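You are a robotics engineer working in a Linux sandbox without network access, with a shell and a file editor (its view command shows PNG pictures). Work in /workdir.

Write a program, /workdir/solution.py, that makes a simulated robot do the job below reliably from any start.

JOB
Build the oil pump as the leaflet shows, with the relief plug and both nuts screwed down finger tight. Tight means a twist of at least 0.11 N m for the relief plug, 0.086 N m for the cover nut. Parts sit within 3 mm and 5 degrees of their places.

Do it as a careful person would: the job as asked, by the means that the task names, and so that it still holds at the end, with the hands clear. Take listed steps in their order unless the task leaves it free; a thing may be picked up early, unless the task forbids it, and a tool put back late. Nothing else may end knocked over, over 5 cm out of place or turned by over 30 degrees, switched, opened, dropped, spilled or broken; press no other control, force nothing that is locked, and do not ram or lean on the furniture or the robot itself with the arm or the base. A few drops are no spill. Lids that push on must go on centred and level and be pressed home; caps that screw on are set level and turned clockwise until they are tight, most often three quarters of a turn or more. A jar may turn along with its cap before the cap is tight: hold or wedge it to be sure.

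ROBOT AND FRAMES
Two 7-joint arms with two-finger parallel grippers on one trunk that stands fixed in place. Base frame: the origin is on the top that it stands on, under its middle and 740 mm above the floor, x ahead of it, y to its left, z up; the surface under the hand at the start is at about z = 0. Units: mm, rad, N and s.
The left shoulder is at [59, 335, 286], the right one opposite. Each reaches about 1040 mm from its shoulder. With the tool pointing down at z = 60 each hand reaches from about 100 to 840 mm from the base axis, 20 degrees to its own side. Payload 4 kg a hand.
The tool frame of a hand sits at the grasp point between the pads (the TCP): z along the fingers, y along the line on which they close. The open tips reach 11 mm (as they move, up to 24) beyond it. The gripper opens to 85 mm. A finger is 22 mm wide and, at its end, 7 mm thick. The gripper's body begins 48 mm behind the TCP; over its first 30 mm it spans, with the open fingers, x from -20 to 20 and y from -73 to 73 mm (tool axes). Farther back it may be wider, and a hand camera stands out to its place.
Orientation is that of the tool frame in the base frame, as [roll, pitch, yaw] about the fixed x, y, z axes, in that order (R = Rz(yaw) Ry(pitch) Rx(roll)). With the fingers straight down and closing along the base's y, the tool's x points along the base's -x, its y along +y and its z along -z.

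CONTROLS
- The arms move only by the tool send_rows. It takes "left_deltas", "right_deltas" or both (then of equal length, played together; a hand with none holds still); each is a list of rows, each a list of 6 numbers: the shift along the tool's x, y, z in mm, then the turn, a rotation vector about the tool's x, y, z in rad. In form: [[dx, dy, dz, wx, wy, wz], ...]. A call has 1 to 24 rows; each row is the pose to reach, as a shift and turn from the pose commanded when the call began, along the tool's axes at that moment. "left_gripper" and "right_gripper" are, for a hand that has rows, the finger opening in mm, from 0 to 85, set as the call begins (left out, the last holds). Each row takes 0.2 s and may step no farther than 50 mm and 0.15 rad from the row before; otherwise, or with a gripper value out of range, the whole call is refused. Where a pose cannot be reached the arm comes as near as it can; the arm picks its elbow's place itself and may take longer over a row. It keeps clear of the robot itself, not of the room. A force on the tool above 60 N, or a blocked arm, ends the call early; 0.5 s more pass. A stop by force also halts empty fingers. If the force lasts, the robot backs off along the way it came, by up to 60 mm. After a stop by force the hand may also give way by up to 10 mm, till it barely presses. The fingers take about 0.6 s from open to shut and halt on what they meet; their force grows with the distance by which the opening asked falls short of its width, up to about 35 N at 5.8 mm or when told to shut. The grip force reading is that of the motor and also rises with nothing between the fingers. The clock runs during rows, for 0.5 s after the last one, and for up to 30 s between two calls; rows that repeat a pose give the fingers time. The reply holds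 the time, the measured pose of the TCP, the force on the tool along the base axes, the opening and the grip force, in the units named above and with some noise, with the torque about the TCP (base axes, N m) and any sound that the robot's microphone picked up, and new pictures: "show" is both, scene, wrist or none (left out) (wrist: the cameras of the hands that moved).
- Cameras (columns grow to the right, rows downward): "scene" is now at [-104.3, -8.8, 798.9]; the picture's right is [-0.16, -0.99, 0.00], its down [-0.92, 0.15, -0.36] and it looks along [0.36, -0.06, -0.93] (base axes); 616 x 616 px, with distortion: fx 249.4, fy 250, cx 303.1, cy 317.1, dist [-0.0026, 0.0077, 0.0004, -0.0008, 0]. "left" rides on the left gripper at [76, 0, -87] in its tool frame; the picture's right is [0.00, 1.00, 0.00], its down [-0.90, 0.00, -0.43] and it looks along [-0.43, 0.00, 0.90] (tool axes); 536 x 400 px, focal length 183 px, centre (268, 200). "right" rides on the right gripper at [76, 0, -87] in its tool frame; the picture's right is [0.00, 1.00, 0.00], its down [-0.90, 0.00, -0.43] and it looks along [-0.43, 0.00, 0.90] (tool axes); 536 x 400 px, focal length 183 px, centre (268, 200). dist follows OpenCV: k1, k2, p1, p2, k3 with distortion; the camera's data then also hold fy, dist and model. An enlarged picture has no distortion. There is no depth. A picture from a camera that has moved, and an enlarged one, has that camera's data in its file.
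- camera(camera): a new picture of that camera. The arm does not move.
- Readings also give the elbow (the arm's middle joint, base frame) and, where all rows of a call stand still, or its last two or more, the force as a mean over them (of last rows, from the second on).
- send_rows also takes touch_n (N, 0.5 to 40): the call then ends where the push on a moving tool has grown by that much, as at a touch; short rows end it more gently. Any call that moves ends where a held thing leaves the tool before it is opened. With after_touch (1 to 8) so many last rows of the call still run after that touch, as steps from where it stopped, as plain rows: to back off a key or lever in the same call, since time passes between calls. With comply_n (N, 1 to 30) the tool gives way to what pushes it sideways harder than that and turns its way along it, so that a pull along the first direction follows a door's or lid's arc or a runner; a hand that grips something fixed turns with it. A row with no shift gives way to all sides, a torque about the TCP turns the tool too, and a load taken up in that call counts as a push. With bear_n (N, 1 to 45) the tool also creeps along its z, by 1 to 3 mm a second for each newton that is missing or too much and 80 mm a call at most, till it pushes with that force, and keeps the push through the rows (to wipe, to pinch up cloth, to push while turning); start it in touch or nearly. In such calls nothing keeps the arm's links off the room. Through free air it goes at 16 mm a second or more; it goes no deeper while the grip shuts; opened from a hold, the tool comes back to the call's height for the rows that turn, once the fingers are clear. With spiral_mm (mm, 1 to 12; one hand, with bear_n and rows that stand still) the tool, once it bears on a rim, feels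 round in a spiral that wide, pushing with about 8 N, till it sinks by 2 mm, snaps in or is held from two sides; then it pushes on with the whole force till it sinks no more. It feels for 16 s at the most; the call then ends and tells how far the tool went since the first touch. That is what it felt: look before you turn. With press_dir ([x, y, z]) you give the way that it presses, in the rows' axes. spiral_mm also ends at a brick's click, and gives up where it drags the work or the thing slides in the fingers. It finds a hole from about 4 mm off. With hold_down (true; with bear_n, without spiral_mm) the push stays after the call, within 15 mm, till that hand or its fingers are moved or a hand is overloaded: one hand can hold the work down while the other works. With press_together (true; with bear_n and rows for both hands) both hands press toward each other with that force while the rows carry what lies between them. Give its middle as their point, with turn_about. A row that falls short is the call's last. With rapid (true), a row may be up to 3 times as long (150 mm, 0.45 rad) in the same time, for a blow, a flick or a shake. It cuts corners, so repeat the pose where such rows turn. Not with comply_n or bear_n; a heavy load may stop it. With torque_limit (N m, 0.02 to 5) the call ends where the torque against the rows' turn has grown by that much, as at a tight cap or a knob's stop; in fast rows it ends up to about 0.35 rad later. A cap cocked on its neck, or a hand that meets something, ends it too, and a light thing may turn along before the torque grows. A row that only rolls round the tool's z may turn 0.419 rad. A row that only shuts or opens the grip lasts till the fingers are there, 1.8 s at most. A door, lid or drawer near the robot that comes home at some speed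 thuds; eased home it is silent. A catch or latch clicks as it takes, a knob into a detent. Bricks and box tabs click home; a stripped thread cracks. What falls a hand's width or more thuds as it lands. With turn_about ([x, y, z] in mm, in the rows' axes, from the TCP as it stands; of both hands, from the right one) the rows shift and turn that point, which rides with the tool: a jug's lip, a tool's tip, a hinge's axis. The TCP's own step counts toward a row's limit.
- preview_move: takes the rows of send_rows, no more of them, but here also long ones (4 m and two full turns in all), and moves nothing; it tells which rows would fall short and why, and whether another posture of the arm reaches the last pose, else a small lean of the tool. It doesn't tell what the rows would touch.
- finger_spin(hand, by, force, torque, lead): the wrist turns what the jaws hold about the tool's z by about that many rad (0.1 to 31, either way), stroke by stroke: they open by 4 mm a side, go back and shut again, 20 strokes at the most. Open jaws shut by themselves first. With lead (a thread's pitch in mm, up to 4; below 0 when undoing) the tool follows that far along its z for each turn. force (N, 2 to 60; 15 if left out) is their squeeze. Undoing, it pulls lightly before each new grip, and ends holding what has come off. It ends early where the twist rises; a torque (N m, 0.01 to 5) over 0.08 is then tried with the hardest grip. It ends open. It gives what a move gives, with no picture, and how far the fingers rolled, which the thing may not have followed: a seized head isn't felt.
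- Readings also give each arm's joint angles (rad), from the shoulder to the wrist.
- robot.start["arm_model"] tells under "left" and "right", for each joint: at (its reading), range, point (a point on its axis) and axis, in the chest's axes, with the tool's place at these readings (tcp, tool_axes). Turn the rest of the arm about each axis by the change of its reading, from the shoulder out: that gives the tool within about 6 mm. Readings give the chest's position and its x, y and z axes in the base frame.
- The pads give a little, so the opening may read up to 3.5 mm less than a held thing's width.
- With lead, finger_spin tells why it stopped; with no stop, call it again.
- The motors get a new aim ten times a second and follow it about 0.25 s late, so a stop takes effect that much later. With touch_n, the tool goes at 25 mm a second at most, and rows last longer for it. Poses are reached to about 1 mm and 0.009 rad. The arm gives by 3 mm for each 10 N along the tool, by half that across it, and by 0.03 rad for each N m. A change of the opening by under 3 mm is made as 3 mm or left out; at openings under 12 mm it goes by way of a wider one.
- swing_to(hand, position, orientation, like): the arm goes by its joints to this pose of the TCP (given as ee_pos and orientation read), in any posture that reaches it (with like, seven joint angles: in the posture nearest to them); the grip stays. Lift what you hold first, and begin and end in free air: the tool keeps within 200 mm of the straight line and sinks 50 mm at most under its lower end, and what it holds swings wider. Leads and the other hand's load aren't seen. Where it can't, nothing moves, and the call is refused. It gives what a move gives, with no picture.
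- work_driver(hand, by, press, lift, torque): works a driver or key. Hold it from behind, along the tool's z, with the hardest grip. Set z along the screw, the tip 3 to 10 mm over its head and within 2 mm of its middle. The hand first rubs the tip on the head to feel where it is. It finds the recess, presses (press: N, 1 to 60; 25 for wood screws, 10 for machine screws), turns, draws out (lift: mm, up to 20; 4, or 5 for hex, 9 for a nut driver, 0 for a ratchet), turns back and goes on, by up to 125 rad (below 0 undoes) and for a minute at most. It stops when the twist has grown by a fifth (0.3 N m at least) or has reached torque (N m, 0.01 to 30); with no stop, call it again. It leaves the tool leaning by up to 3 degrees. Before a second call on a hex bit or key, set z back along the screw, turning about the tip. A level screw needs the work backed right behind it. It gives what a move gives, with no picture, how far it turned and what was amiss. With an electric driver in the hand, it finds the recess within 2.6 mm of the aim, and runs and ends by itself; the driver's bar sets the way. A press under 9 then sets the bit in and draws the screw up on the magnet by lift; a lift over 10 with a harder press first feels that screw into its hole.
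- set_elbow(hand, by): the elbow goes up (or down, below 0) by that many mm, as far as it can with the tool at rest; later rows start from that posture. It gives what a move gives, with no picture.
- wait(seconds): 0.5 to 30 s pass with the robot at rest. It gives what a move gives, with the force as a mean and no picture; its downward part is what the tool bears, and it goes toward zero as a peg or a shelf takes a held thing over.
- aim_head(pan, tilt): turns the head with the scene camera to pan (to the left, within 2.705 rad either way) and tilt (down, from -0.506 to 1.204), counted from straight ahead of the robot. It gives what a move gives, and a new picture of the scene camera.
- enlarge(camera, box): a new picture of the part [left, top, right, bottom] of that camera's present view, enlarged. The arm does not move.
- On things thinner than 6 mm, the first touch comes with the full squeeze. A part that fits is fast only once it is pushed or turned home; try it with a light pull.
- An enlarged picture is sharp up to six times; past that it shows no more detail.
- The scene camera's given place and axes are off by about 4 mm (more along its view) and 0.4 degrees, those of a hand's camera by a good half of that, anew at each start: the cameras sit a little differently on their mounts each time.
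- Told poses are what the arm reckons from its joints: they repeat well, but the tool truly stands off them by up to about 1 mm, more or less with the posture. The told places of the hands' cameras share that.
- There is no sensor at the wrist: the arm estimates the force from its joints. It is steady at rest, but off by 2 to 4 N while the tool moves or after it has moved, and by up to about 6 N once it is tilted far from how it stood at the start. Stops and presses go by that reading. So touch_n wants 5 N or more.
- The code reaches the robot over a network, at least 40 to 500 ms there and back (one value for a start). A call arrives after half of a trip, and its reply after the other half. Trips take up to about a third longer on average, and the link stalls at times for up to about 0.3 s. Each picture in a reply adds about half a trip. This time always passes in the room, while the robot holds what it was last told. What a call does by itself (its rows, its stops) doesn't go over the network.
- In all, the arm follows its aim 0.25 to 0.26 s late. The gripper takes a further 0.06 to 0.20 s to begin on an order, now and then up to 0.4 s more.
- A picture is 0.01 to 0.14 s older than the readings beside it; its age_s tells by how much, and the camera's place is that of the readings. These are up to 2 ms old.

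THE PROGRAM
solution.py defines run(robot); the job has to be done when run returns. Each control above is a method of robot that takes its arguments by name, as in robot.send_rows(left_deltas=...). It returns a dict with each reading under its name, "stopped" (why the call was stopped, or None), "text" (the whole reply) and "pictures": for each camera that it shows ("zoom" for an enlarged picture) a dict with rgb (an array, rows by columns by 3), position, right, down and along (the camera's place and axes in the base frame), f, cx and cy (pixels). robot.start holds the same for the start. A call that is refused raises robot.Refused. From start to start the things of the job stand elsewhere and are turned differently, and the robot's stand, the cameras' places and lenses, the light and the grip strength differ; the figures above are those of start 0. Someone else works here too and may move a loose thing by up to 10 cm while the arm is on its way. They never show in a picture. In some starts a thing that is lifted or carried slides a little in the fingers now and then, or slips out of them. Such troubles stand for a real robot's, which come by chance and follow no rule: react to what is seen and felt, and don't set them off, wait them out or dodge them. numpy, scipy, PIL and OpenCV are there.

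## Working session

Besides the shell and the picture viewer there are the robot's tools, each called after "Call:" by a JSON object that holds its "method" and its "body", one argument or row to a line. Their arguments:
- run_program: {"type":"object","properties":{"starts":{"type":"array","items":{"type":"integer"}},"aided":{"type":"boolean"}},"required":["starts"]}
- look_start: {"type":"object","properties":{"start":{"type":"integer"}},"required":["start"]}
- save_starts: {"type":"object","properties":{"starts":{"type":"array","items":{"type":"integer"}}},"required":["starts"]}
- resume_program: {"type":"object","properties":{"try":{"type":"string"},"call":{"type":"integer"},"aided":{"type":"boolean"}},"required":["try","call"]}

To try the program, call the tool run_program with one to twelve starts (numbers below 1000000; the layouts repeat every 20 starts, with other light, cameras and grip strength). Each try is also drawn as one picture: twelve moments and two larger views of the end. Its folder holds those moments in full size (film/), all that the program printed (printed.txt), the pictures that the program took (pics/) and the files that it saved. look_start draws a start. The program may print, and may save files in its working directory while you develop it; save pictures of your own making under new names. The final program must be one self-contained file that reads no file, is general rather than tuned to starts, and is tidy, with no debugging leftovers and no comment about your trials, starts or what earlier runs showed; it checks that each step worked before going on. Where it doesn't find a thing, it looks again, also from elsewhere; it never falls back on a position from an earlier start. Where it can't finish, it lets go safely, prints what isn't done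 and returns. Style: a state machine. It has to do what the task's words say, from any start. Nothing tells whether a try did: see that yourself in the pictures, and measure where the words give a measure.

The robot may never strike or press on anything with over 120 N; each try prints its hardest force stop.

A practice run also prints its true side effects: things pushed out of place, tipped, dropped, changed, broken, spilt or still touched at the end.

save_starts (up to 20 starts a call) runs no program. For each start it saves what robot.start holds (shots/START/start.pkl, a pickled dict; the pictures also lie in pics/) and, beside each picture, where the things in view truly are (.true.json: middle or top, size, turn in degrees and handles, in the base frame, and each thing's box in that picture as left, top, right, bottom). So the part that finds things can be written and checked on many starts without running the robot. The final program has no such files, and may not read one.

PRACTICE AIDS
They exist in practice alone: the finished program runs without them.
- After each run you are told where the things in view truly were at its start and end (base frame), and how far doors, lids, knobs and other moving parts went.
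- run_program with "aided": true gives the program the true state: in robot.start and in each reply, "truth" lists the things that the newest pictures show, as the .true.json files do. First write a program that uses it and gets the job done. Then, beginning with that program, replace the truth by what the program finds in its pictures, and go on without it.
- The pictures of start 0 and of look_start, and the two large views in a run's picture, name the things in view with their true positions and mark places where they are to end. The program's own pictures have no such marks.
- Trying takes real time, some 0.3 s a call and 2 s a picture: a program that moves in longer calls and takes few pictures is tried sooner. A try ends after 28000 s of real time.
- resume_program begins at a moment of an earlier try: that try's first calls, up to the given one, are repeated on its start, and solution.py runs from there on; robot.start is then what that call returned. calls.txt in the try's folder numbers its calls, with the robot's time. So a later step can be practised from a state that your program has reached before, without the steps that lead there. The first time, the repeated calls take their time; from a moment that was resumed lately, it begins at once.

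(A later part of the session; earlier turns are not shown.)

```bash
cd /workdir && cat src/70_job.py
```

```text
# ----------------------------------------------------------------------------- the job

HEAD_AIMS = ((0.0, 1.1), (0.45, 1.0), (-0.45, 1.0))
PLATE_PLACES = ((48, 62), (-48, 62), (60, -25), (-60, 10))  # where the blue spring may lie unseen on the blue plate
MOST_EFFORTS = 16  # how often things may go wrong or a part be put down, in one step
IN_TOWER = (PLUNGER, SPRING)  # these end deep in the bore, where only their tops show
TWISTS = {IDLER: 0.12, COVER: 0.03}  # how far these are turned to and fro to find the teeth or the studs


class State(Enum):
    START = auto()
    SURVEY = auto()
    MAP = auto()
    CALIBRATE = auto()
    FIND = auto()
    SEARCH = auto()
    CHOOSE = auto()
    DRAG = auto()
    GRASP = auto()
    CARRY = auto()
    SET_DOWN = auto()
    SEAT = auto()
    SCREW = auto()
    UNSCREW = auto()
    PUSH_HOME = auto()
    CHECK = auto()
    RECOVER = auto()
    FINISH = auto()
    END = auto()


class Job:
    """The state machine. Each state is the method of its name, and returns the next state."""

    def __init__(self, robot):
        self.robot = robot
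        self.hands = [Hand(robot, side) for side in ("left", "right")]
        self.hand = None  # the hand at work; any other is parked
        self.scene = Camera(robot, "scene")
        self.bench = Bench([hand.shoulder for hand in self.hands])
        self.steps = list(STEPS)  # those that are still to do
        self.head_aims = itertools.cycle(HEAD_AIMS)
        self.overview = []  # the newest views of the scene camera: a wide one, then enlarged ones
        self.spots = []  # where a part may be
        self.searches = []  # places to look over from above; None for a new survey
        self.plan = self.target = None
        self.failed = []  # the grasps that have failed in this step, as (hand, pose)
        self.at_seat = False  # whether the part of this step was last known to be at its seat
        self.felt_home = False  # whether it has been felt to be tight, or level with the tower's rim
        self.tight = False  # whether the plunger has stayed high in its bore
        self.efforts = 0

    @property
    def step(self):
        return self.steps[0]

    @property
    def bearing(self):
        return FIRM if self.tight and self.step.at == TOWER_AT else BEARING

    def run(self, state=State.START):
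        while state is not State.END:
            if self.efforts > MOST_EFFORTS:
                state = State.FINISH
            try:
                state = getattr(self, state.name.lower())()
            except (Trouble, self.robot.Refused) as trouble:
                self.note_trouble(trouble)
                state = State.END if state is State.FINISH else State.RECOVER
        undone = ", ".join(step.kind.name for step in self.steps)
        print(f"Not done: {undone}." if undone else "The pump is built.")

    # ------------------------------------------------------------------------- getting to know the bench

    def start(self):
        for hand in self.hands:
            hand.move(at_height(hand.aim, 400))
        for hand in sorted(self.hands, key=lambda hand: -abs(hand.at[1, 3])):
            hand.swing_to(hand.parking)
        return State.SURVEY

    def survey(self):
        """Takes pictures of the whole bench, with the arms out of the way."""
        self.use(None)
        pan, tilt = next(self.head_aims)
        place = camera_pose(self.robot.aim_head(pan=pan, tilt=tilt)["pictures"]["scene"])
        arms = [piece for hand in self.hands for piece in hand.outline()]
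        arms += [piece for body in self.bench.robot for piece in body.pieces()]
        wide = self.scene.enlarge(place, np.array([330.0, 0, 0]), 800, arms)
        self.scene.learn_bench(wide, lattice((150, 500, 0), 10) + [270, 0, 0])
        if not self.bench.pump:
            quality, pump = find_pump(wide)
            if quality < 0.3:
                raise Trouble("the pump is not in view")
            self.bench.pump = pump
        middles = [apply(self.bench.pump.pose, [x, y, 0]) for x in (-320, 20, 360) for y in (-100, 220)]
        self.overview = [wide] + [self.scene.enlarge(place, middle, 225, arms) for middle in middles]
        return State.MAP

    def map(self):
        """Finds what stands round the pump in the pictures of the survey."""
        bench, (wide, *tiles) = self.bench, self.overview
        bench.leaflet = find_leaflet(wide, bench.pump, bench.leaflet)[1] or bench.leaflet
        bench.holders = find_holders(tiles, bench.pump.middle, [body for body in (bench.pump, bench.leaflet) if body])
        bench.take_in(wide, 11000)
        if not all(hand.calibrated for hand in self.hands):
            return State.CALIBRATE
        self.note_spots(tiles)
        return State.FIND

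    def calibrate(self):
        """Measures the pump with each hand's camera, which tells how that camera and the scene camera sit."""
        bench = self.bench
        for hand in [hand for hand in self.hands if not hand.calibrated]:
            middle = ball(apply(bench.pump.pose, [0, 10, 45]))
            views = self.views_of(middle, 90, 4, hand, distance=110, without=bench.pump)
            bare = grown(bench.bare, -4) & (np.linalg.norm(bench.cells - bench.pump.middle, axis=2) < 300)
            hand.camera.learn_bench(hand.look(bench.pump.middle, 400), bench.cells[bare])
            pump = calibrate(bench.pump, views)
            if support(pump, views) < 0.5:
                raise Trouble(f"the {hand.side} camera does not make out the pump")
            if any(other.calibrated for other in self.hands):
                hand.bias = pump.middle - bench.pump.middle
                hand.aim = hand.at = shifted(hand.at, -hand.bias)
            else:
                told = self.overview[0].told
                self.scene.correction = inverse(told) @ pump.pose @ inverse(bench.pump.pose) @ told
                fit(pump, self.overview[1:], (4, 3, 2, 1.5, 1), FIXED, camera_doubt=HEAD_DOUBT)
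                bench.pump = pump
            hand.calibrated = True
        self.search_round(bench.pump.middle)
        return State.MAP

    # ------------------------------------------------------------------------- finding the parts

    def find(self):
        """Looks closely at the likeliest spot, till all parts that are still needed are known."""
        bench, missing = self.bench, self.missing()
        self.spots = [spot for spot in self.spots if set(spot.kinds) & missing and not bench.accounts_for(spot.middle)]
        if not self.spots:
            return State.SEARCH if missing else State.CHOOSE
        spot = max(self.spots, key=self.promise)
        self.spots = [other for other in self.spots if other.kinds != spot.kinds or spread(other.middle, spot.middle) > 14]
        radius = max(kind.radius for kind in spot.kinds) + spot.reach + 8
        part = recognise(spot, self.views_of(ball(spot.middle), radius, 3), bench)
        if part:
            bench.parts = [other for other in bench.parts if spread(other.middle, part.middle) > 8] + [part]
            self.look_round(part.middle)
        return State.FIND

    def search(self):
        """Looks over another piece of the bench for the parts that are missing."""
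        if not self.searches:
            return State.CHOOSE if any(part.shape is self.step.kind for part in self.bench.parts) else State.FINISH
        place = self.searches.pop(0)
        if place is None:
            return State.SURVEY
        if isinstance(place, Spot):
            self.spots.append(place)
        else:
            self.note_spots(self.views_of(ball(place), 150, 1, distance=200, slant=0.0))
        return State.FIND

    def missing(self):
        known = [part.shape for part in self.bench.parts]
        needed = [step.kind for step in self.steps]
        return {kind for kind in needed if known.count(kind) < needed.count(kind)}

    def promise(self, spot):
        """The cover comes first, since its pieces look like gears; then likely spots near the hand."""
        return (COVER in spot.kinds) + spot.merit - (spread(spot.middle, self.hand.at[:3, 3]) / 2000 if self.hand else 0)

    def note_spots(self, views):
        self.spots += [spot for view in views for spot in spots_in(view, self.bench, self.missing())]

    def search_round(self, point, first=()):
        """Sets out the search: some places, then all round the pump, the nearest to a point first."""
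        pump = self.bench.pump
        plate = [Spot((SPRING,), apply(pump.pose, [x, y, 28]), 1.0, 36.0) for x, y in PLATE_PLACES]
        places = [place for place in lattice((340, 510, 0), 170) + pump.middle * [1, 1, 0]
                  if place[0] > 60 and spread(place, pump.middle) < 540]
        places.sort(key=lambda place: spread(place, point))
        self.searches = [*first, None, *plate, *places, None]

    def look_again(self, kind, point):
        """Sets out the search for a part that has just been left at a point."""
        self.spots.append(Spot((kind,), point, 2.0, 20.0))
        self.search_round(point, [point])

    # ------------------------------------------------------------------------- moving a part

    def choose(self):
        """Chooses the hand, the grip and the place for the next move of a part."""
        bench, step = self.bench, self.step
        upright = bench.pump.pose @ pose([*step.at, 95], downward(0))
        seaters = [hand for hand in self.hands if not step.lead or hand.strain(upright, any_roll=True) < 1]
        ranked = [(hand, float(hand is not self.hand)) for hand in self.hands]

        def untried(plan):
            return not any(hand is plan.hand and apart(T, plan.grasp) < 45 for hand, T in self.failed)

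        options = []
        for part in [part for part in bench.parts if part.shape is step.kind]:
            entries = plans_for(ranked, seaters, bench, part, step)
            options += itertools.islice((entry for entry in entries if untried(entry[1])), 1)
        if not options:
            self.note_trouble(f"there is no way to take the {step.kind.name} as it lies")
            return State.PUSH_HOME if self.at_seat and step.kind in IN_TOWER else State.DRAG
        self.plan = min(options, key=lambda entry: entry[0])[1]
        return State.GRASP

    def drag(self):
        """Draws a part that can't be taken to where there is more room. It is then looked for anew."""
        bench = self.bench
        part = next(part for part in bench.parts if part.shape is self.step.kind)
        choices = [] if self.step.entered(part, bench.pump) else drags(self.hands, bench, part)
        for _, (hand, start, way) in itertools.islice(choices, 0, 20, 5):
            self.use(hand)
            over = shifted(start, 3 * UP)
            if travel(hand, bench, backed(over, HOVER), 0.0, then=[start, shifted(start, way)]):
                if not hand.move(over, 8, rest=2, touch_n=8):
                    hand.press([hand.aim] * 5)
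                    hand.press(hand.path(hand.aim, shifted(hand.aim, way), 2.5))
                hand.move(backed(hand.aim, HOVER), 15)
                self.look_again(part.shape, part.middle + 0.7 * way)
                break
        bench.parts.remove(part)
        if not self.searches:
            self.search_round(part.middle)
        return State.FIND

    def grasp(self):
        """Makes sure that the part is still there, and takes it."""
        bench, plan, hand, name = self.bench, self.plan, self.plan.hand, self.step.kind.name
        self.use(hand)
        self.failed.append((hand, plan.grasp))  # till it has worked
        if not travel(hand, bench, backed(plan.grasp, HOVER), plan.opening, then=[plan.grasp]):
            return State.CHOOSE
        bench.parts.remove(plan.part)
        expected = plan.part.middle
        view = hand.look(expected, plan.part.shape.radius + 12)
        quality, plan.part = best_fit([plan.part], [view], CLOSE, RESTING, bench.near(expected, 80))
        if quality < 0.45 or spread(plan.part.middle, expected) > 2.0:
            raise Trouble(f"the {name} is not where it was")
        near = backed(plan.grasp, HOVER - 10)
        if hand.follow(hand.path(hand.aim, near) + hand.path(near, plan.grasp, 10), rest=3, touch_n=8):
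            raise Trouble(f"the fingers met something on their way to the {name}")
        aside = (inverse(plan.grasp) @ hand.at)[:3, 3] * [1, 0, 1]
        hand.set_fingers(0)
        if not -4.0 < hand.width - plan.grip.width < 2.5:
            hand.set_fingers(plan.opening)
            raise Trouble(f"the fingers did not close on the {name}")
        self.failed.pop()
        hand.load = plan.part.at(shifted(inverse(plan.grip.tool), -aside))
        if self.step.lead and self.step.entered(plan.part, bench.pump) and hand.is_fast():
            return State.UNSCREW if self.felt_home else State.SCREW
        return State.CARRY

    def carry(self):
        """Takes the part to just over its seat, or over the place where it is to be put down."""
        hand, self.at_seat, self.felt_home = self.hand, False, False
        for _, self.target in itertools.islice(self.plan.targets, 8):
            over = at_height(self.target, self.step.hover) if self.plan.seats else shifted(self.target, 15 * UP)
            end = at_height(self.target, self.step.let_go) if self.plan.seats else self.target
            to_tool = inverse(hand.load.pose)
            if travel(hand, self.bench, over @ to_tool, then=[end @ to_tool]):
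                return State.SEAT if self.plan.seats else State.SET_DOWN
        self.failed.append((hand, self.plan.grasp))
        raise Trouble(f"there is no way to carry the {self.step.kind.name} on")

    def set_down(self):
        """Puts the part down on the bench, to be taken anew."""
        hand, part = self.hand, self.plan.part.at(self.target)
        self.look_at_load(hand.held.middle)
        hand.bring(shifted(self.target, 0.3 * UP), 5)
        if hand.held.lowest > part.lowest + 8:
            raise Trouble(f"something is in the way under the {part.shape.name}")
        self.let_go()
        self.efforts += 1
        self.look_again(part.shape, part.middle)
        return State.FIND

    # ------------------------------------------------------------------------- fitting a part

    def seat(self):
        """Lowers the part into its seat; a threaded one is given its first turn."""
        hand, step = self.hand, self.step
        for _ in range(3):
            home = self.line_up()
            hand.move(at_height(home, step.entry + 2.5) @ inverse(hand.load.pose), 8, rest=2)
            self.at_seat = True
            entered = self.start_thread() if step.lead else self.insert(home)
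            if entered or not hand.holding:
                break
            hand.move(shifted(hand.aim, UP * (step.hover - hand.held.pose[2, 3])), 10, rest=3)
        else:
            raise Trouble(f"the {step.kind.name} does not go in")
        if step.lead and hand.holding:
            return State.SCREW
        self.let_go()
        return State.CHECK

    def line_up(self):
        """Measures the part and the pump in one picture and brings them in line. Returns the part's pose at home."""
        hand, bench, step = self.hand, self.bench, self.step
        for _ in range(3):
            view = self.look_at_load(at_height(self.target, step.rim)[:3, 3])
            pump = fit(bench.pump, [view], (1.5, 1.0, 0.6), NEARLY_FIXED, [hand.held] + bench.seated, self.target)
            home = pump.pose @ inverse(bench.pump.pose) @ self.target
            over = at_height(home, step.hover)
            if apart(hand.held.pose, over) < 5:
                break
            hand.move(over @ inverse(hand.load.pose), 10, rest=3)
        return home

    def look_at_load(self, point):
        """A view of the load and of a point under it. Notes how the load sits in the fingers."""
        hand, held = self.hand, self.hand.held
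        view = hand.look((held.middle + point) / 2, max(held.shape.radius + 20, 55))
        quality, held = find_in_hand(hand, view, self.bench.near(point, 80))
        if not hand.holding:
            raise Trouble(f"the {held.shape.name} has left the fingers")
        if quality > 0.35:
            hand.load = held.at(inverse(hand.at) @ held.pose)
        return view

    def insert(self, home):
        """Pushes the part down as far as the fingers can follow, feeling for the way if it meets an edge."""
        hand, step = self.hand, self.step

        def push():
            way = hand.held.pose[2, 3] - step.let_go
            if way > 0 and hand.holding:
                hand.press([hand.aim] * min(int(way / 3) + 6, 24), self.bearing)
            return hand.held.pose[2, 3] < step.inside or not hand.holding

        if push():
            return True
        if step.kind in IN_TOWER:
            for turn in np.arange(7) * 2.4:
                foot = hand.held.pose[2, 3]
                clear = at_height(home, foot + 5 if foot < step.inside + 4 else step.entry + 4)
                hand.move(shifted(clear, 0.7 * level(turn)) @ inverse(hand.load.pose), 8, rest=2)
                if push():
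                    return True
            return hand.held.pose[2, 3] < step.inside + 4
        if step.kind in TWISTS:
            axis = apply(hand.held.pose, [*HANDLES[step.kind][0].at, 0])
            hand.press([about(axis, UP * TWISTS[step.kind] * np.sin(t)) @ hand.aim for t in np.linspace(0, TURN, 21)])
            if push():
                return True
        hand.press([hand.aim] * 3, spiral_mm=3)
        return push()

    def start_thread(self):
        """Sets the part on its thread, turns it half round and tries it with a light pull."""
        hand = self.hand
        hand.press([hand.aim] * 5, self.bearing)
        hand.press([hand.aim @ pose(rotation=rot(UP * turn)) for turn in np.linspace(0.25, 3.5, 14)], self.bearing)
        return hand.is_fast()

    def screw(self):
        """Turns the part till it is tight. If the hand strays, it is set back on the part's axis between turns."""
        hand, step = self.hand, self.step
        start, way = hand.at, hand.held.pose[2, 3] - step.home
        for turns in range(1, 11):
            self.felt_home = hand.spin(TURN, step.lead, step.torque)
            if self.felt_home:
                break
            upright = rot(swing(hand.at[:3, 2], start[:3, 2])) @ hand.at[:3, :3]
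            on_axis = pose(start[:3, 3] - UP * min(turns * step.lead, way), upright)
            if apart(hand.at, on_axis) > 3:
                hand.move(on_axis, 4, rest=2)
        self.let_go()
        return State.CHECK

    def unscrew(self):
        """Takes off a part that has got tight before it is home, to set it on anew."""
        hand, step = self.hand, self.step
        for _ in range(4):
            hand.spin(-24.0, -step.lead)
            if hand.width < self.plan.grip.width + 2.5:
                return State.CARRY
        self.let_go()
        raise Trouble(f"the {step.kind.name} does not come off")

    def push_home(self):
        """Rubs and pushes the top of a part that stands out of the tower with the shut fingers."""
        hand, part = self.hand, self.bench.parts[-1]
        top = np.r_[self.target[:2, 3], part.pose[2, 3] + part.shape.high[2]]
        poses = [pose(top + UP * (tip_reach(0) + 14), downward(turn)) for turn in np.arange(12) * TURN / 12]
        poses.sort(key=lambda T: apart(hand.aim, T) + 1000 * hand.strain(T))
        if any(travel(hand, self.bench, T, 0.0) for T in poses[:3]):
            hand.press([hand.aim] * 8)
            hand.press([shifted(hand.aim, 2 * np.sin(turn / 4) * level(turn)) for turn in np.linspace(0, 2 * TURN, 24)])
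            hand.press([hand.aim] * 12, FIRM)
            self.felt_home = hand.at[2, 3] - tip_reach(0) < TOWER_TOP + 3
            hand.move(backed(hand.aim, HOVER), 15)
        if not self.felt_home:
            self.note_trouble(f"the {part.shape.name} can't be pushed in")
            return State.CHOOSE
        self.bench.parts.remove(part)
        return State.CHECK

    def check(self):
        """Looks whether the part is home."""
        bench, step, self.at_seat = self.bench, self.step, False
        part = Body(step.kind, at_height(self.target, step.home))
        upper = apply(part.pose, step.kind.points[step.kind.points[:, 2] > step.kind.middle[2]][::5])
        others, radius = bench.things(), step.kind.radius + 12
        bench.seated.append(part.at(at_height(self.target, step.entry)))
        try:
            if step.kind in IN_TOWER:
                views = self.views_of(upper, radius, 1, self.hand, without=bench.seated[-1], slant=0.0)
                views += self.views_of(ball(bench.seated[-1].pose[:3, 3]), radius, 1, self.hand, without=bench.seated[-1])
            else:
                views = self.views_of(upper, radius, 2, self.hand, without=bench.seated[-1])
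        finally:
            bench.seated.pop()
        quality, part = find_in_seat(step, part.pose, views, others)
        if quality < 0.3 or colour_share(part, views, others) < 0.4:
            raise Trouble(f"the {step.kind.name} is not in its seat")
        foot = part.pose[2, 3]
        if step.kind in IN_TOWER:  # level with the rim will do, since the next part drives it on
            home = self.felt_home or foot + step.kind.high[2] < TOWER_TOP - 3
        else:
            home = foot < step.home + 2.5 and (self.felt_home or not step.lead)
        if not home:
            self.note_trouble(f"the {step.kind.name} is not home")
            bench.parts.append(part)
            self.at_seat = True
            return State.PUSH_HOME if step.kind in IN_TOWER and foot < step.let_go + 4 else State.CHOOSE
        if step.kind is PLUNGER:
            self.tight = foot > step.home + 12
        bench.seated.append(part.at(at_height(part.pose, step.home)))
        self.steps.pop(0)
        self.efforts, self.failed, self.felt_home = 0, [], False
        return State.FIND if self.steps else State.FINISH

    # ------------------------------------------------------------------------- when things go wrong, and the end

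    def recover(self):
        """Puts a part that is still held back where it was; else parks the hand and looks for the part."""
        hand = self.hand
        if not all(hand.calibrated for hand in self.hands):
            return State.SURVEY
        if hand and hand.holding:
            self.plan.seats, self.plan.targets = False, iter([(0.0, self.plan.part.pose)])
            return State.CARRY
        if hand:
            hand.load = None
            self.search_round(hand.at[:3, 3], [hand.at[:3, 3] * [1, 1, 0]])
            self.use(None)
        return State.CHECK if self.at_seat else State.FIND

    def finish(self):
        """Sets down what is still held, and parks the hands."""
        if self.hand and self.hand.holding:
            held = self.hand.held
            self.hand.bring(shifted(held.pose, -UP * held.lowest), 10)
            self.let_go()
        self.use(None)
        return State.END

    # ------------------------------------------------------------------------- shared by the states

    def note_trouble(self, trouble):
        print(f"Trouble: {trouble}")
        self.efforts += 1

    def use(self, hand):
        """Parks the hand at work, unless it is the one that is wanted and its arm is in a good posture."""
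        if self.hand and (self.hand is not hand or hand.wound_up):
            park(self.hand, self.bench)
        self.hand = hand

    def let_go(self):
        hand = self.hand
        hand.set_fingers(self.plan.grip.width + RELEASE)
        hand.load = None
        hand.move(backed(hand.aim, HOVER), 15)

    def look_round(self, point):
        """If something unknown may stand near a point, takes a wide view of it with the hand at work."""
        if self.hand.calibrated and self.bench.risk(point + lattice((140, 140, 0), 20)):
            self.bench.take_in(self.hand.look(point, 400))

    def views_of(self, points, radius, count, hand=None, **options):
        """Views of some points from different sides, by a given hand or else by the one that is best placed."""
        def ease(hand):
            return next(viewpoints(hand, self.bench, points, **options), (np.inf,))[0] + (hand is not self.hand)

        self.use(hand or min(self.hands, key=ease))
        views = []
        for _ in range(count):
            choices = itertools.islice(viewpoints(self.hand, self.bench, points, views, **options), 0, 40, 5)
            if any(travel(self.hand, self.bench, T, 85.0) for _, T in choices):
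                views.append(self.hand.look(points.mean(0), radius))
                self.look_round(points.mean(0))
        if not views:
            raise Trouble("no hand gets a view of the place")
        return views


def run(robot):
    Job(robot).run()
```

```bash
cd /workdir && cat src/00_head.py src/10_geom.py src/30_view.py src/40_find.py; cat dev/off.py dev/hook.py; ls runs/040_start138 | head -80
```

```text
"""Builds the oil pump: drive gear, idler gear, plunger, spring, plug, cover, two nuts.

Things are found by colour and then measured by fitting their known shapes to the edges in
several pictures. Units are mm, rad and N; a pose is a 4 x 4 matrix.
"""
import heapq
import itertools
from contextlib import suppress
from dataclasses import dataclass
from enum import Enum, auto
from functools import cached_property, lru_cache
from typing import Iterator

import cv2
import numpy as np
from scipy.spatial.transform import Rotation

# ----------------------------------------------------------------------------- geometry

UP = np.array([0.0, 0.0, 1.0])
TURN = 2 * np.pi


def unit(v):
    v = np.asarray(v, float)
    return v / (np.linalg.norm(v, axis=-1, keepdims=True) + 1e-12)


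def cross(a, b):
    return np.array([a[1] * b[2] - a[2] * b[1], a[2] * b[0] - a[0] * b[2], a[0] * b[1] - a[1] * b[0]])


def rot(vector):
    return cv2.Rodrigues(np.asarray(vector, float))[0]


def rotvec(matrix):
    return Rotation.from_matrix(matrix).as_rotvec()


def pose(position=(0, 0, 0), rotation=None):
    out = np.eye(4)
    out[:3, 3] = position
    if rotation is not None:
        out[:3, :3] = rotation
    return out


def inverse(T):
    return pose(-T[:3, :3].T @ T[:3, 3], T[:3, :3].T)


def apply(T, points):
    return np.asarray(points, float) @ T[:3, :3].T + T[:3, 3]


def nudge(T, six):
    """T shifted by six[:3] and turned by six[3:] about its origin, in the outer axes."""
    return pose(T[:3, 3] + six[:3], rot(six[3:]) @ T[:3, :3])


def about(point, vector):
    """The motion that turns about a point."""
    R = rot(vector)
    return pose(point - R @ point, R)


def shifted(T, offset):
    return pose(T[:3, 3] + offset, T[:3, :3])


def at_height(T, z):
    return pose([*T[:2, 3], z], T[:3, :3])


def heading(v):
    return float(np.arctan2(v[1], v[0]))


def level(angle):
    return np.array([np.cos(angle), np.sin(angle), 0.0])


def wrap(angle, period=TURN):
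    return (angle + period / 2) % period - period / 2


def angle_between(a, b):
    return float(np.arctan2(np.linalg.norm(cross(a, b)), np.dot(a, b)))


def swing(a, b):
    """The shortest turn that takes direction a to direction b, as a rotation vector."""
    return unit(cross(a, b)) * angle_between(a, b)


def cheapest_first(options, judge, enough=25):
    """Yields results by their whole cost. Options are (cost, option); judge gives (further cost, result) or None."""
    good = []
    for cost, option in sorted(options, key=lambda entry: entry[0]):
        while good and (good[0][0] <= cost or len(good) >= enough):
            yield good.pop(0)
        verdict = judge(option)
        if verdict:
            good = sorted(good + [(cost + verdict[0], verdict[1])], key=lambda entry: entry[0])
    yield from good


def spread(a, b):
    """Distance in the plane of the bench."""
    return float(np.linalg.norm(np.asarray(a)[:2] - np.asarray(b)[:2]))


# ----------------------------------------------------------------------------- pictures

def camera_pose(picture):
    u, _, v = np.linalg.svd(np.c_[picture["right"], picture["down"], picture["along"]])
    return pose(picture["position"], u @ v)


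def disc(radius):
    size = 2 * max(int(round(radius)), 0) + 1
    return cv2.getStructuringElement(cv2.MORPH_ELLIPSE, (size, size))


def grown(mask, radius):
    """A mask grown by so many pixels, or shrunk if that is below 0."""
    change = cv2.dilate if radius > 0 else cv2.erode
    return change(mask.astype(np.uint8), disc(abs(radius))) > 0


def share(mask, region):
    """How much of a region lies in a mask."""
    return np.count_nonzero(mask & region) / max(np.count_nonzero(region), 1)


class Camera:
    """What is known of a camera: the error of its told place, and the bench's colour as it sees it."""

    def __init__(self, robot, name):
        self.robot, self.name = robot, name
        self.lens = robot.start["pictures"][name]
        self.correction = np.eye(4)
        self.bench_tint = np.zeros(2)

    def learn_bench(self, view, points):
        """Takes the commonest tint at some points as the bench's."""
        tints = view.tint[view.index(view.project(points[view.shows(points)]))]
        tints = tints[::len(tints) // 1000 + 1]
        likeness = np.exp(-0.5 * np.sum((tints[:, None] - tints) ** 2, axis=2) / 0.06 ** 2)
        self.bench_tint = np.average(tints, axis=0, weights=likeness[likeness.sum(1).argmax()])

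    def enlarge(self, place, point, radius, in_front=()):
        """A view of a ball from the camera's present place, enlarged six times at the most."""
        local = apply(inverse(place), point)
        size = np.array(self.lens["rgb"].shape[1::-1])
        centre = local[:2] / local[2] * self.lens["f"] + [self.lens["cx"], self.lens["cy"]]
        scale = 2 * radius * self.lens["f"] * np.linalg.norm(local) / local[2] ** 2 / size[1]
        half = size * np.clip(scale, 1 / 6, 0.98) / 2
        centre = np.clip(centre, half, size - half)
        box = [int(v) for v in np.rint(np.r_[centre - half, centre + half])]
        return View(self.robot.enlarge(camera=self.name, box=box)["pictures"]["zoom"], self, in_front)


class View:
    """A picture without distortion. in_front are point sets whose hulls are the robot itself."""

    def __init__(self, picture, camera, in_front=()):
        self.picture, self.camera, self.told = picture, camera, camera_pose(picture)
        self.rgb = np.ascontiguousarray(picture["rgb"])
        self.smooth = cv2.GaussianBlur(self.rgb.astype(np.float32), (0, 0), 0.9)
        self.f, self.centre = picture["f"], np.array([picture["cx"], picture["cy"]]) - 0.5
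        self.size = np.array(self.rgb.shape[1::-1])
        self.clear = ~self.cover(in_front)
        self.clear[[0, 1, -2, -1]] = self.clear[:, [0, 1, -2, -1]] = False

    def of_mask(self, mask):
        """The same view with nothing in it but a mask."""
        view = View(dict(self.picture, rgb=np.dstack([mask * np.uint8(160)] * 3)), self.camera)
        view.clear = self.clear
        return view

    @property
    def pose(self):
        return self.told @ self.camera.correction

    @property
    def eye(self):
        return self.pose[:3, 3]

    def project(self, points):
        place = self.pose
        local = (np.asarray(points, float) - place[:3, 3]) @ place[:3, :3]
        return local[..., :2] / np.maximum(local[..., 2:], 1.0) * self.f + self.centre

    def pixel_size(self, point):
        return max(float((point - self.eye) @ self.pose[:3, 2]), 1.0) / self.f

    def ray(self, pixels):
        local = (np.asarray(pixels, float) - self.centre) / self.f
        return unit(local @ self.pose[:3, :2].T + self.pose[:3, 2])

    def on_level(self, pixels, z):
        ray = self.ray(pixels)
        return self.eye + ray * (z - self.eye[2]) / np.minimum(ray[..., 2:], -1e-3)

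    def index(self, pixels):
        """The rows and columns of pixels; those outside come to lie on the border."""
        cells = np.clip(np.rint(pixels), 0, self.size - 1).astype(int)
        return cells[..., 1], cells[..., 0]

    def shows(self, points):
        return self.clear[self.index(self.project(points))]

    def cover(self, pieces):
        """The mask of the hulls of some point sets."""
        mask = np.zeros(self.rgb.shape[:2], np.uint8)
        for points in pieces:
            points = points[(points - self.eye) @ self.pose[:3, 2] > 10]
            if len(points) > 2:
                hull = cv2.convexHull(np.rint(self.project(points) * 4).astype(np.int32))
                cv2.fillConvexPoly(mask, hull, 1, shift=2)
        return mask > 0

    @cached_property
    def tint(self):
        """The logarithms of red and of blue over green."""
        light = np.log(self.smooth + 8)
        return light[..., [0, 2]] - light[..., 1:2]

    @cached_property
    def colours(self):
        """Masks of the colours that matter, judged against the bench's own."""
        red, blue = np.moveaxis(self.tint - self.camera.bench_tint, 2, 0)
        yellow, cool = -blue - 1.45 * red, (blue - red) / 2
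        light = self.smooth.max(2) / np.percentile(self.smooth.max(2)[::4, ::4], 60)
        masks = {"red": (red > 0.33) & (blue > -0.25),
                 "blue": (cool > 0.35) & (light > 0.25),
                 "brass": ((yellow > 0.19) & (blue < -0.03) | (blue < -0.4)) & (red < 0.4) & (light > 0.3)}
        plain = ~np.any(list(masks.values()), axis=0)
        masks["grey"] = plain & ((cool > 0.115) | (light < 0.33))
        masks["bench"] = plain & ~masks["grey"]
        return {name: mask & self.clear for name, mask in masks.items()}

    @cached_property
    def edge_distances(self):
        """For each of eight directions, every pixel's distance from an edge that runs that way."""
        dx, dy = (cv2.Sobel(self.smooth, cv2.CV_32F, i, 1 - i) for i in (1, 0))
        edges = (cv2.Canny(dx.astype(np.int16), dy.astype(np.int16), 18, 40, L2gradient=True) > 0) & self.clear
        across = 0.5 * np.arctan2(2 * np.sum(dx * dy, axis=2), np.sum(dx * dx - dy * dy, axis=2))
        return np.array([cv2.distanceTransform(
            (~(edges & (abs(wrap(across - k * np.pi / 8, np.pi)) < 0.36))).astype(np.uint8), cv2.DIST_L2, 3)
            for k in range(8)])

    def nearest_edges(self, pixels, normals, reach):
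        """The way along each normal to the best edge within reach, in pixels, and that edge's weight."""
        steps = np.arange(-reach - 1, reach + 1.01, 0.5)
        grid = (pixels[:, None] + normals[:, None] * steps[:, None]).astype(np.float32)
        profile = cv2.remap(self.smooth, grid[..., 0], grid[..., 1], cv2.INTER_LINEAR, borderMode=cv2.BORDER_REPLICATE)
        slope, steps = np.linalg.norm(profile[:, 2:] - profile[:, :-2], axis=2), steps[1:-1]
        peak = (slope[:, 1:-1] >= slope[:, 2:]) & (slope[:, 1:-1] >= slope[:, :-2])
        merit = np.minimum(slope[:, 1:-1], 40) * peak * np.exp(-1.1 * (steps[1:-1] / reach) ** 2)
        best, each = merit.argmax(1) + 1, np.arange(len(pixels))
        before, top, after = (slope[each, best + k] for k in (-1, 0, 1))
        offset = steps[best] + 0.25 * (before - after) / np.minimum(before - 2 * top + after, -1e-3)
        found = merit.max(1) > 0
        return np.where(found, offset, 0.0), found * np.clip((top - 3) / 12, 0, 1)


# ----------------------------------------------------------------------------- finding the big things

def blobs(view, mask, level_z, least, most):
    """The regions of a mask whose hulls cover least to most mm2 at a level, as (middle, area, mask)."""
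    count, labels, stats, _ = cv2.connectedComponentsWithStats(mask.astype(np.uint8))
    for k in range(1, count):
        if stats[k, cv2.CC_STAT_AREA] < 8:
            continue
        region = labels == k
        corners = view.on_level(cv2.convexHull(cv2.findNonZero(region.astype(np.uint8)))[:, 0], level_z)
        moments = cv2.moments(corners[:, :2].astype(np.float32))
        if least <= moments["m00"] <= most:
            middle = np.array([moments["m10"] / moments["m00"], moments["m01"] / moments["m00"], level_z])
            yield middle, moments["m00"], region


def best_fit(bodies, views, reaches, doubt, others=(), frame=None):
    """The best supported of some bodies after fitting each, as (support, body)."""
    fitted = [refined(body, views, reaches, doubt, others, frame) for body in bodies]
    return max(((support(body, views, others), body) for body in fitted), key=lambda entry: entry[0], default=(0, None))


def find_pump(view):
    """The pump, by its blue plate."""
    blue = grown(grown(view.colours["blue"], 4), -4)
    guesses = []
    for middle, _, _ in blobs(view, blue, PLATE_TOP, 8000, 45000):
        if 0 < middle[0] < 800 and abs(middle[1]) < 800:
            guesses += search(PUMP, yaws(60), middle * [1, 1, 0], lattice((36, 36, 0), 4), [view], 3.5)
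    return best_fit(guesses, [view], (8, 5, 4, 3), FLAT)


def find_leaflet(view, pump, earlier=None):
    """The leaflet, which faces the pump, by its outline against the bench. It stays near where it was seen earlier."""
    bench = grown(grown(view.colours["bench"], -3), 3)
    outline = view.of_mask(bench)
    outline.clear = view.clear & view.cover([apply(pump.pose, rectangle(700, 480) @ np.eye(2, 3))])
    facing = [pump.pose[:3, :3] @ rot(UP * turn) @ LEAFLET_UP for turn in np.arange(-1.0, 1.01, 0.05)]
    guesses = []
    for block in lattice((480, 480, 0), 240):
        middle = pump.middle * [1, 1, 0] + block
        if middle[0] > 0:
            guesses += search(LEAFLET, facing, middle, lattice((120, 120, 0), 12), [outline], 7.0, keep=2)
    if earlier:
        guesses = [earlier] + [body for body in guesses if spread(body.middle, earlier.middle) < 120]
    papery = [body for body in guesses if spread(body.middle, pump.middle) > 150
              and share(view.colours["grey"], view.cover(body.pieces())) > 0.8]
    return best_fit(papery, [outline], (16, 10, 6, 4), (20, 20, 0.01, 1e-4, 1e-4, 0.2))


def find_holders(views, near, others):
    """The red holders within reach of a point."""
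    holders = []
    spots = [(area, middle) for view in views
             for middle, area, _ in blobs(view, view.colours["red"], 10.0, 4000, 26000) if spread(middle, near) < 480]
    for _, middle in sorted(spots, key=lambda spot: -spot[0]):
        if any(spread(middle, holder.middle) < 90 for holder in holders):
            continue
        view = max(views, key=lambda view: view.shows(middle + lattice((100, 100, 0), 20)).sum())
        guesses = [guess for shape in (RELIEF_HOLDER, GEAR_HOLDER)
                   for guess in search(shape, yaws(90), middle * [1, 1, 0], lattice((48, 48, 0), 4),
                                       [view], 3.0, others, keep=4)]
        quality, holder = best_fit(guesses, [view], (6, 4, 2, 1.5), FLAT, others)
        if quality > 0.3:
            holders.append(holder)
    return holders


"""offline helpers"""
import pickle,glob,time,types,sys
for f in sorted(glob.glob('src/*.py')): exec(compile(open(f).read(),f,'exec'))
def cam(lens=None):
    c=Camera.__new__(Camera); c.correction=np.eye(4); c.bench_tint=np.zeros(2); c.lens=lens; return c
def draw(view,bodies,k=1,others=(),crop=None):
    im=cv2.resize(view.rgb[...,::-1].copy(),None,fx=k,fy=k,interpolation=cv2.INTER_CUBIC)
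    for b in bodies:
        for u in (view.project(b.edges(view.eye,others)[0])+.5)*k-.5:
            if abs(u).max()<1e4: cv2.circle(im,(int(u[0]*8),int(u[1]*8)),6,(255,0,255),-1,cv2.LINE_AA,3)
    if crop is not None:
        u=(view.project(crop[0])+.5)*k; r=int(crop[1]/view.pixel_size(crop[0])*k); im=cv2.resize(cv2.getRectSubPix(im,(2*r,2*r),tuple(map(float,u))),(crop[2],crop[2]),interpolation=cv2.INTER_AREA)
    return im
PAL={'red':(0,0,255),'blue':(255,80,0),'brass':(0,255,255),'grey':(200,200,200),'bench':(40,70,100)}
def classes(view):
    im=np.zeros_like(view.rgb)
    for n,m in view.colours.items():
        if n in PAL: im[m]=PAL[n]
    return im
def sheet(ims,cols,name='dev/v.png',w=None):
    if w: ims=[cv2.resize(i,(w,int(w*i.shape[0]/i.shape[1])),interpolation=cv2.INTER_AREA) for i in ims]
    H=max(i.shape[0] for i in ims);W=max(i.shape[1] for i in ims)
    ims=[np.pad(i,((0,H-i.shape[0]),(0,W-i.shape[1]),(0,0))) for i in ims]; ims+=[ims[0]*0]*(-len(ims)%cols)
    cv2.imwrite(name,np.vstack([np.hstack(ims[i:i+cols]) for i in range(0,len(ims),cols)]))
def label(im,t,y=14): return cv2.putText(np.ascontiguousarray(im),str(t),(3,y),0,.5,(255,255,255),1,cv2.LINE_AA)
def survey(s):
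    d=pickle.load(open(f'data/survey{s}.pkl','rb')); c=cam(d['scene']); w=View(d['wide'],c)
    c.learn_bench(w,lattice((150,500,0),10)+[270,0,0])
    return d,c,w,[View(t,c) for t in d['tiles']]
def unpack(v,cams,opening=85):
    p,bits,name=v
    if name=='scene':
        w=View(p,cams[name]); w.clear=np.unpackbits(bits)[:w.clear.size].reshape(w.clear.shape)>0; return w
    w=View(p,cams[name],[apply(p['tool'],q) for q,_ in gripper_pieces(opening)[:11]])
    w.told[:3,3]=apply(p['tool'],[76,0,-87])
    return w
SETS=[2,3,4,5,6,9,10,11,12,13,14,18]
def load(s):
    d=pickle.load(open(f'data/close{s}.pkl','rb')); b=pickle.load(open(f'data/bench{s}.pkl','rb')); cams={n:cam() for n in('left','right','scene')}
    for n,c in b['corr'].items(): cams[n].correction=c; cams[n].bench_tint=d['scene_tint'] if n=='scene' else d['cal'][n]['tint']
    bench=Bench([np.array([59,335,286.]),np.array([59,-335,286.])]); bench.pump=Body(PUMP,b['pump']); bench.leaflet=Body(LEAFLET,b['leaf'])
    bench.holders=[Body(GEAR_HOLDER if g else RELIEF_HOLDER,T) for g,T in b['holders']]
    return d,cams,bench
def ub(b): return b and Body(globals()[b[0]],b[1])
def uv(d,cams):
    c=cams.setdefault(d['cam'],cam()); c.correction=d['corr'].copy(); c.bench_tint=d['tint']; c.name=d['cam']
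    v=View(dict(d['pic'],rgb=cv2.imdecode(d['png'],1)),c); v.told=d['told']; v.clear=np.unpackbits(d['clear'])[:v.clear.size].reshape(v.clear.shape)>0; v.n=d['n']; return v
def rundir(r,s=None): return sorted(glob.glob(f'runs/{int(r):03d}_start{s if s is not None else "*"}'))[0]
def undump(f):
    d=pickle.load(open(f,'rb')); cams={}; d['views']=[uv(v,cams) for v in d['views']]; d['bodies']=[ub(b) for b in d['bodies']]; x=d['bench']
    b=Bench([np.array([59,335,286.]),np.array([59,-335,286.])]); b.pump,b.leaflet=ub(x['pump']),ub(x['leaflet'])
    b.holders,b.parts,b.seated=([ub(y) for y in x[k]] for k in('holders','parts','seated'))
    b.unknown,b.bare=(np.unpackbits(x[k])[:b.bare.size].reshape(b.bare.shape)>0 for k in('unknown','bare')); d['bench']=b; return d
def get(r,s,n): return undump(glob.glob(f'{rundir(r,s)}/v{int(n):03d}_*.pkl')[0])

# ---- development hooks
import pickle,time,os,traceback
np.set_printoptions(precision=2,suppress=True,linewidth=220)
CLK=[0.0,0]; JOB=[]
def log(*a): open('log.txt','a').write(f'{CLK[0]:6.1f} '+' '.join(f'{x:.2f}' if isinstance(x,float) else str(x) for x in a)+'\n')
VIEWS=[]
_enl=Camera.enlarge
def _enlarge(self,place,point,radius,in_front=()):
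    v=_enl(self,place,point,radius,in_front); v.n=len(VIEWS); VIEWS.append(0); return v
Camera.enlarge=_enlarge
def pk(v): return dict(pic={k:x for k,x in v.picture.items() if k!='rgb'},png=cv2.imencode('.png',v.rgb)[1],told=v.told,clear=np.packbits(v.clear),cam=v.camera.name,corr=v.camera.correction,tint=v.camera.bench_tint,n=v.n)
SH={PUMP:'PUMP',LEAFLET:'LEAFLET',GEAR_HOLDER:'GEAR_HOLDER',RELIEF_HOLDER:'RELIEF_HOLDER',DRIVE:'DRIVE',IDLER:'IDLER',PLUNGER:'PLUNGER',SPRING:'SPRING',PLUG:'PLUG',COVER:'COVER',NUT:'NUT'}
def pb(b): return b and (SH[b.shape],b.pose)
def pbench():
    b=JOB[0].bench; return dict(pump=pb(b.pump),leaflet=pb(b.leaflet),holders=[pb(x) for x in b.holders],parts=[pb(x) for x in b.parts],seated=[pb(x) for x in b.seated],unknown=np.packbits(b.unknown),bare=np.packbits(b.bare))
def dump(tag,views,bodies,**more):
    pickle.dump(dict(tag=tag,views=[pk(v) for v in views],bodies=[pb(b) for b in bodies],bench=pbench(),**more),open(f'v{views[0].n:03d}_{tag}.pkl','wb'))
def deg(R): return np.degrees(rotvec(R))
def desc(b): return b and f'{b.shape.name.split()[-1]} {b.middle} t{np.degrees(np.arccos(np.clip(b.axis[2],-1,1))):.0f}'
_read=Hand.read
def _rd(self,reply):
    _read(self,reply); CLK[0]=reply['clock']
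    for k in reply:
        if any(w in k for w in('sound','hear','left the','micro')): log('  !!',k,reply[k])
Hand.read=_rd
def _reaches(self,poses):
    some = [poses[int(k)] for k in np.linspace(0, len(poses) - 1, min(len(poses), 24))]
    t=self.robot.preview_move(**{f"{self.side}_deltas": self.rows(some)})["text"]
    if 'fall short' in t: log('  PREVIEW',poses[-1][:3,3],t[:260].replace('\n',' '))
    return 'fall short' not in t
Hand.reaches=_reaches
_send=Hand.send
def _sd(self,poses,opening=None,**o):
    e=_send(self,poses,opening,**o)
    if e or o or self.load or opening==0:
        d=inverse(poses[-1])@self.at; x=[f'{k}: {v}' for k,v in self.reply.items() if not k.startswith(('left_','right_','chest','head','text','clock','pictures','truth','stopped','left joints','right joints'))]
        foot=apply(inverse(JOB[0].bench.pump.pose),self.held.pose[:3,3]) if self.load else self.at[:3,3]
        log('   send',len(poses),','.join(o),'foot' if self.load else 'at',foot,'err',d[:3,3],deg(d[:3,:3]),'w',float(self.width),'F',np.array(self.reply[f'{self.side}_ft_force']),(e or '').replace('the force on the tool changed by as much as was asked','TOUCH').split('; the comm')[0][:120],*x)
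    return e
Hand.send=_sd
_sw=Hand.swing_to
def _swing(self,T):
    j=self.joints; t=CLK[0]; _sw(self,T); log('   swing',self.side,j,'->',self.joints,float(CLK[0]-t))
Hand.swing_to=_swing
_spin=Hand.spin
def _sp(self,*a):
    r=_spin(self,*a); log('   spin',a,'foot',apply(inverse(JOB[0].bench.pump.pose),self.held.pose[:3,3]),'tilt',float(np.degrees(np.arccos(-self.at[2,2]))),'w',float(self.width),self.reply.get('fingers rolled'),self.reply.get('strokes'),self.reply['stopped'],self.joints,self.elbow.round()); return r
Hand.spin=_sp
_rec=recognise
def recognise(spot,views,bench):
    b=_rec(spot,views,bench); log('  spot',views[0].n,spot.kinds[0].name.split()[-1],spot.middle,float(spot.merit),'->',desc(b),support(b,views,bench.near(b.middle,80)) if b else '')
    dump('rec',views,[b],spot=([SH[k] for k in spot.kinds],spot.middle,spot.merit,spot.reach)); return b
_cal=calibrate
def calibrate(p,views):
    b=_cal(p,views); c=views[0].camera.correction; log('  cal',views[0].n,b.pose[:3,3],float(np.degrees(heading(b.pose[:3,0]))),support(b,views),c[:3,3],deg(c[:3,:3])); dump('cal',views,[b]); return b
_fih=find_in_hand
def find_in_hand(hand,view,others):
    q,b=_fih(hand,view,others); h=hand.held; A=hand.at[:3,:3]
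    log('  in hand',view.n,q,support(h,[view],others),'shift',(b.middle-h.middle)@A,'turn',deg(b.pose[:3,:3]@h.pose[:3,:3].T)@A); dump('hand',[view],[b,h],at=hand.at,width=hand.width); return q,b
_fis=find_in_seat
def find_in_seat(step,home,views,others):
    q,b=_fis(step,home,views,others); d=inverse(JOB[0].bench.pump.pose)@b.pose
    log('  in seat',views[0].n,q,d[:3,3]-[*step.at,step.home],'turn',deg(b.pose[:3,:3]@home[:3,:3].T),'colour',colour_share(b,views,others)); dump('seat',views,[b],home=home,step=STEPS.index(step)); return q,b
_bf=best_fit
def best_fit(bodies,views,reaches,doubt,others=(),frame=None):
    q,b=_bf(bodies,views,reaches,doubt,others,frame)
    if doubt is RESTING: log('  hover',views[0].n,q,b.middle-bodies[0].middle,deg(b.pose[:3,:3]@bodies[0].pose[:3,:3].T)); dump('hover',views,[b,bodies[0]])
    return q,b
_fit=fit
def fit(body,views,reaches,doubt=FREE,others=(),frame=None,camera_doubt=None):
    b=_fit(body,views,reaches,doubt,others,frame,camera_doubt)
    if doubt is NEARLY_FIXED: log('  pump',support(b,views,others),(b.pose@inverse(body.pose)@frame-frame)[:3,3],deg(b.pose[:3,:3]@body.pose[:3,:3].T)[2:])
    return b
_ns=Job.note_spots
def _note(self,views):
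    n=len(self.spots); _ns(self,views); log('  spots',views[0].n,[(s.kinds[0].name.split()[-1][:5],*map(int,s.middle[:2]),round(float(s.merit),1)) for s in self.spots[n:]][:24]); dump('spots',views,[])
Job.note_spots=_note
def _wrap(name):
    f=getattr(Job,name)
    def g(self):
        if name not in('find','search'): log(name.upper(),self.steps[0].kind.name if self.steps else '',self.hand and self.hand.side)
        try: r=f(self)
        except Exception as e:
            log('TROUBLE',name,repr(e)[:300])
            if not isinstance(e,(Trouble,self.robot.Refused)): log(traceback.format_exc())
            raise
        if name=='choose':
            p=self.plan; T=p.grasp; log('  plan',p.hand.side,'seat' if p.seats else 'STAGE',desc(p.part),'lean',float(np.degrees(np.arccos(np.clip(-T[2,2],-1,1)))),'w',p.grip.width,float(p.opening),'tips',float(p.grip.corners[:,2].min()))
        return r
    setattr(Job,name,g)
for _s in State:
    if _s is not State.END: _wrap(_s.name.lower())
import io,zlib,base64,copy,sys,types
class Counting:
    def __init__(s,r): s.r=r; s.start=r.start; s.Refused=r.Refused
    def __getattr__(s,k):
        def call(**a):
            out=getattr(s.r,k)(**a); CLK[1]+=1; return out
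        return call
def freeze(job):
    m=sys.modules.setdefault(Job.__module__,types.ModuleType('x'))
    for n in('Hand','Camera','Bench','Body','Plan','Grip','Spot'): setattr(m,n,globals()[n])
    class P(pickle.Pickler):
        def persistent_id(s,o):
            if o is job.robot: return 'robot'
            if isinstance(o,Shape): return SH.get(o) or ('POST' if o is POST else 'COLUMN')
            if o is job.overview: return 'list'
            if o is job.head_aims: return 'aims'
            if o is job.bench.cells: return 'cells'
            if isinstance(o,Step): return f'step{STEPS.index(o)}'
            if isinstance(o,np.ndarray) and o.ndim==3 and o.dtype==np.uint8: return f'zeros{o.shape}'
            if isinstance(o,Iterator): return 'iter'
    b=io.BytesIO(); P(b).dump(job.__dict__); return zlib.compress(b.getvalue())
def thaw(data,robot):
    class U(pickle.Unpickler):
        def find_class(s,m,n): return globals()[n] if n in('Hand','Camera','Bench','Body','Plan','Grip','Spot') else super().find_class(m,n)
        def persistent_load(s,k):
            if k.startswith('zeros'): return np.zeros(eval(k[5:]),np.uint8)
            if k.startswith('step'): return STEPS[int(k[4:])]
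            return dict(robot=robot,list=[],aims=itertools.cycle(HEAD_AIMS),iter=iter(()),cells=Bench([]).cells).get(k,globals().get(k))
    j=Job.__new__(Job); j.failed=[]; j.felt_home=j.tight=False; j.__dict__.update(U(io.BytesIO(zlib.decompress(data))).load()); return j
def _keep(name):
    f=getattr(Job,name)
    def g(self):
        try: open(f's{CLK[1]:04d}_{name}.z','wb').write(freeze(self))
        except Exception as e: log('freeze failed',repr(e))
        return f(self)
    setattr(Job,name,g)
for _s in('find','choose','seat','screw','check','set_down','drag','push_home'): _keep(_s)
def run(robot):
    t0=time.time(); robot=Counting(robot); first=State.START
    if 'FROZEN' in globals(): j=thaw(base64.b64decode(FROZEN[0]),robot); first=State[FROZEN[1]]; CLK[1]=FROZEN[2]
    else: j=Job(robot)
    JOB.append(j)
    if 'experiment' in globals(): experiment(j)
    else: j.run(first)
    print(f'clock {CLK[0]:.0f} views {len(VIEWS)} real {time.time()-t0:.0f}')
calls.txt
film
film.png
log.txt
pics
printed.txt
solution.py
v007_cal.pkl
v019_cal.pkl
v031_cal.pkl
v043_cal.pkl
v055_cal.pkl
v067_cal.pkl
v079_cal.pkl
v091_cal.pkl
v103_cal.pkl
v115_cal.pkl
v127_cal.pkl
v139_cal.pkl
v151_cal.pkl
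v163_cal.pkl
v175_cal.pkl
v187_cal.pkl
v199_cal.pkl
```

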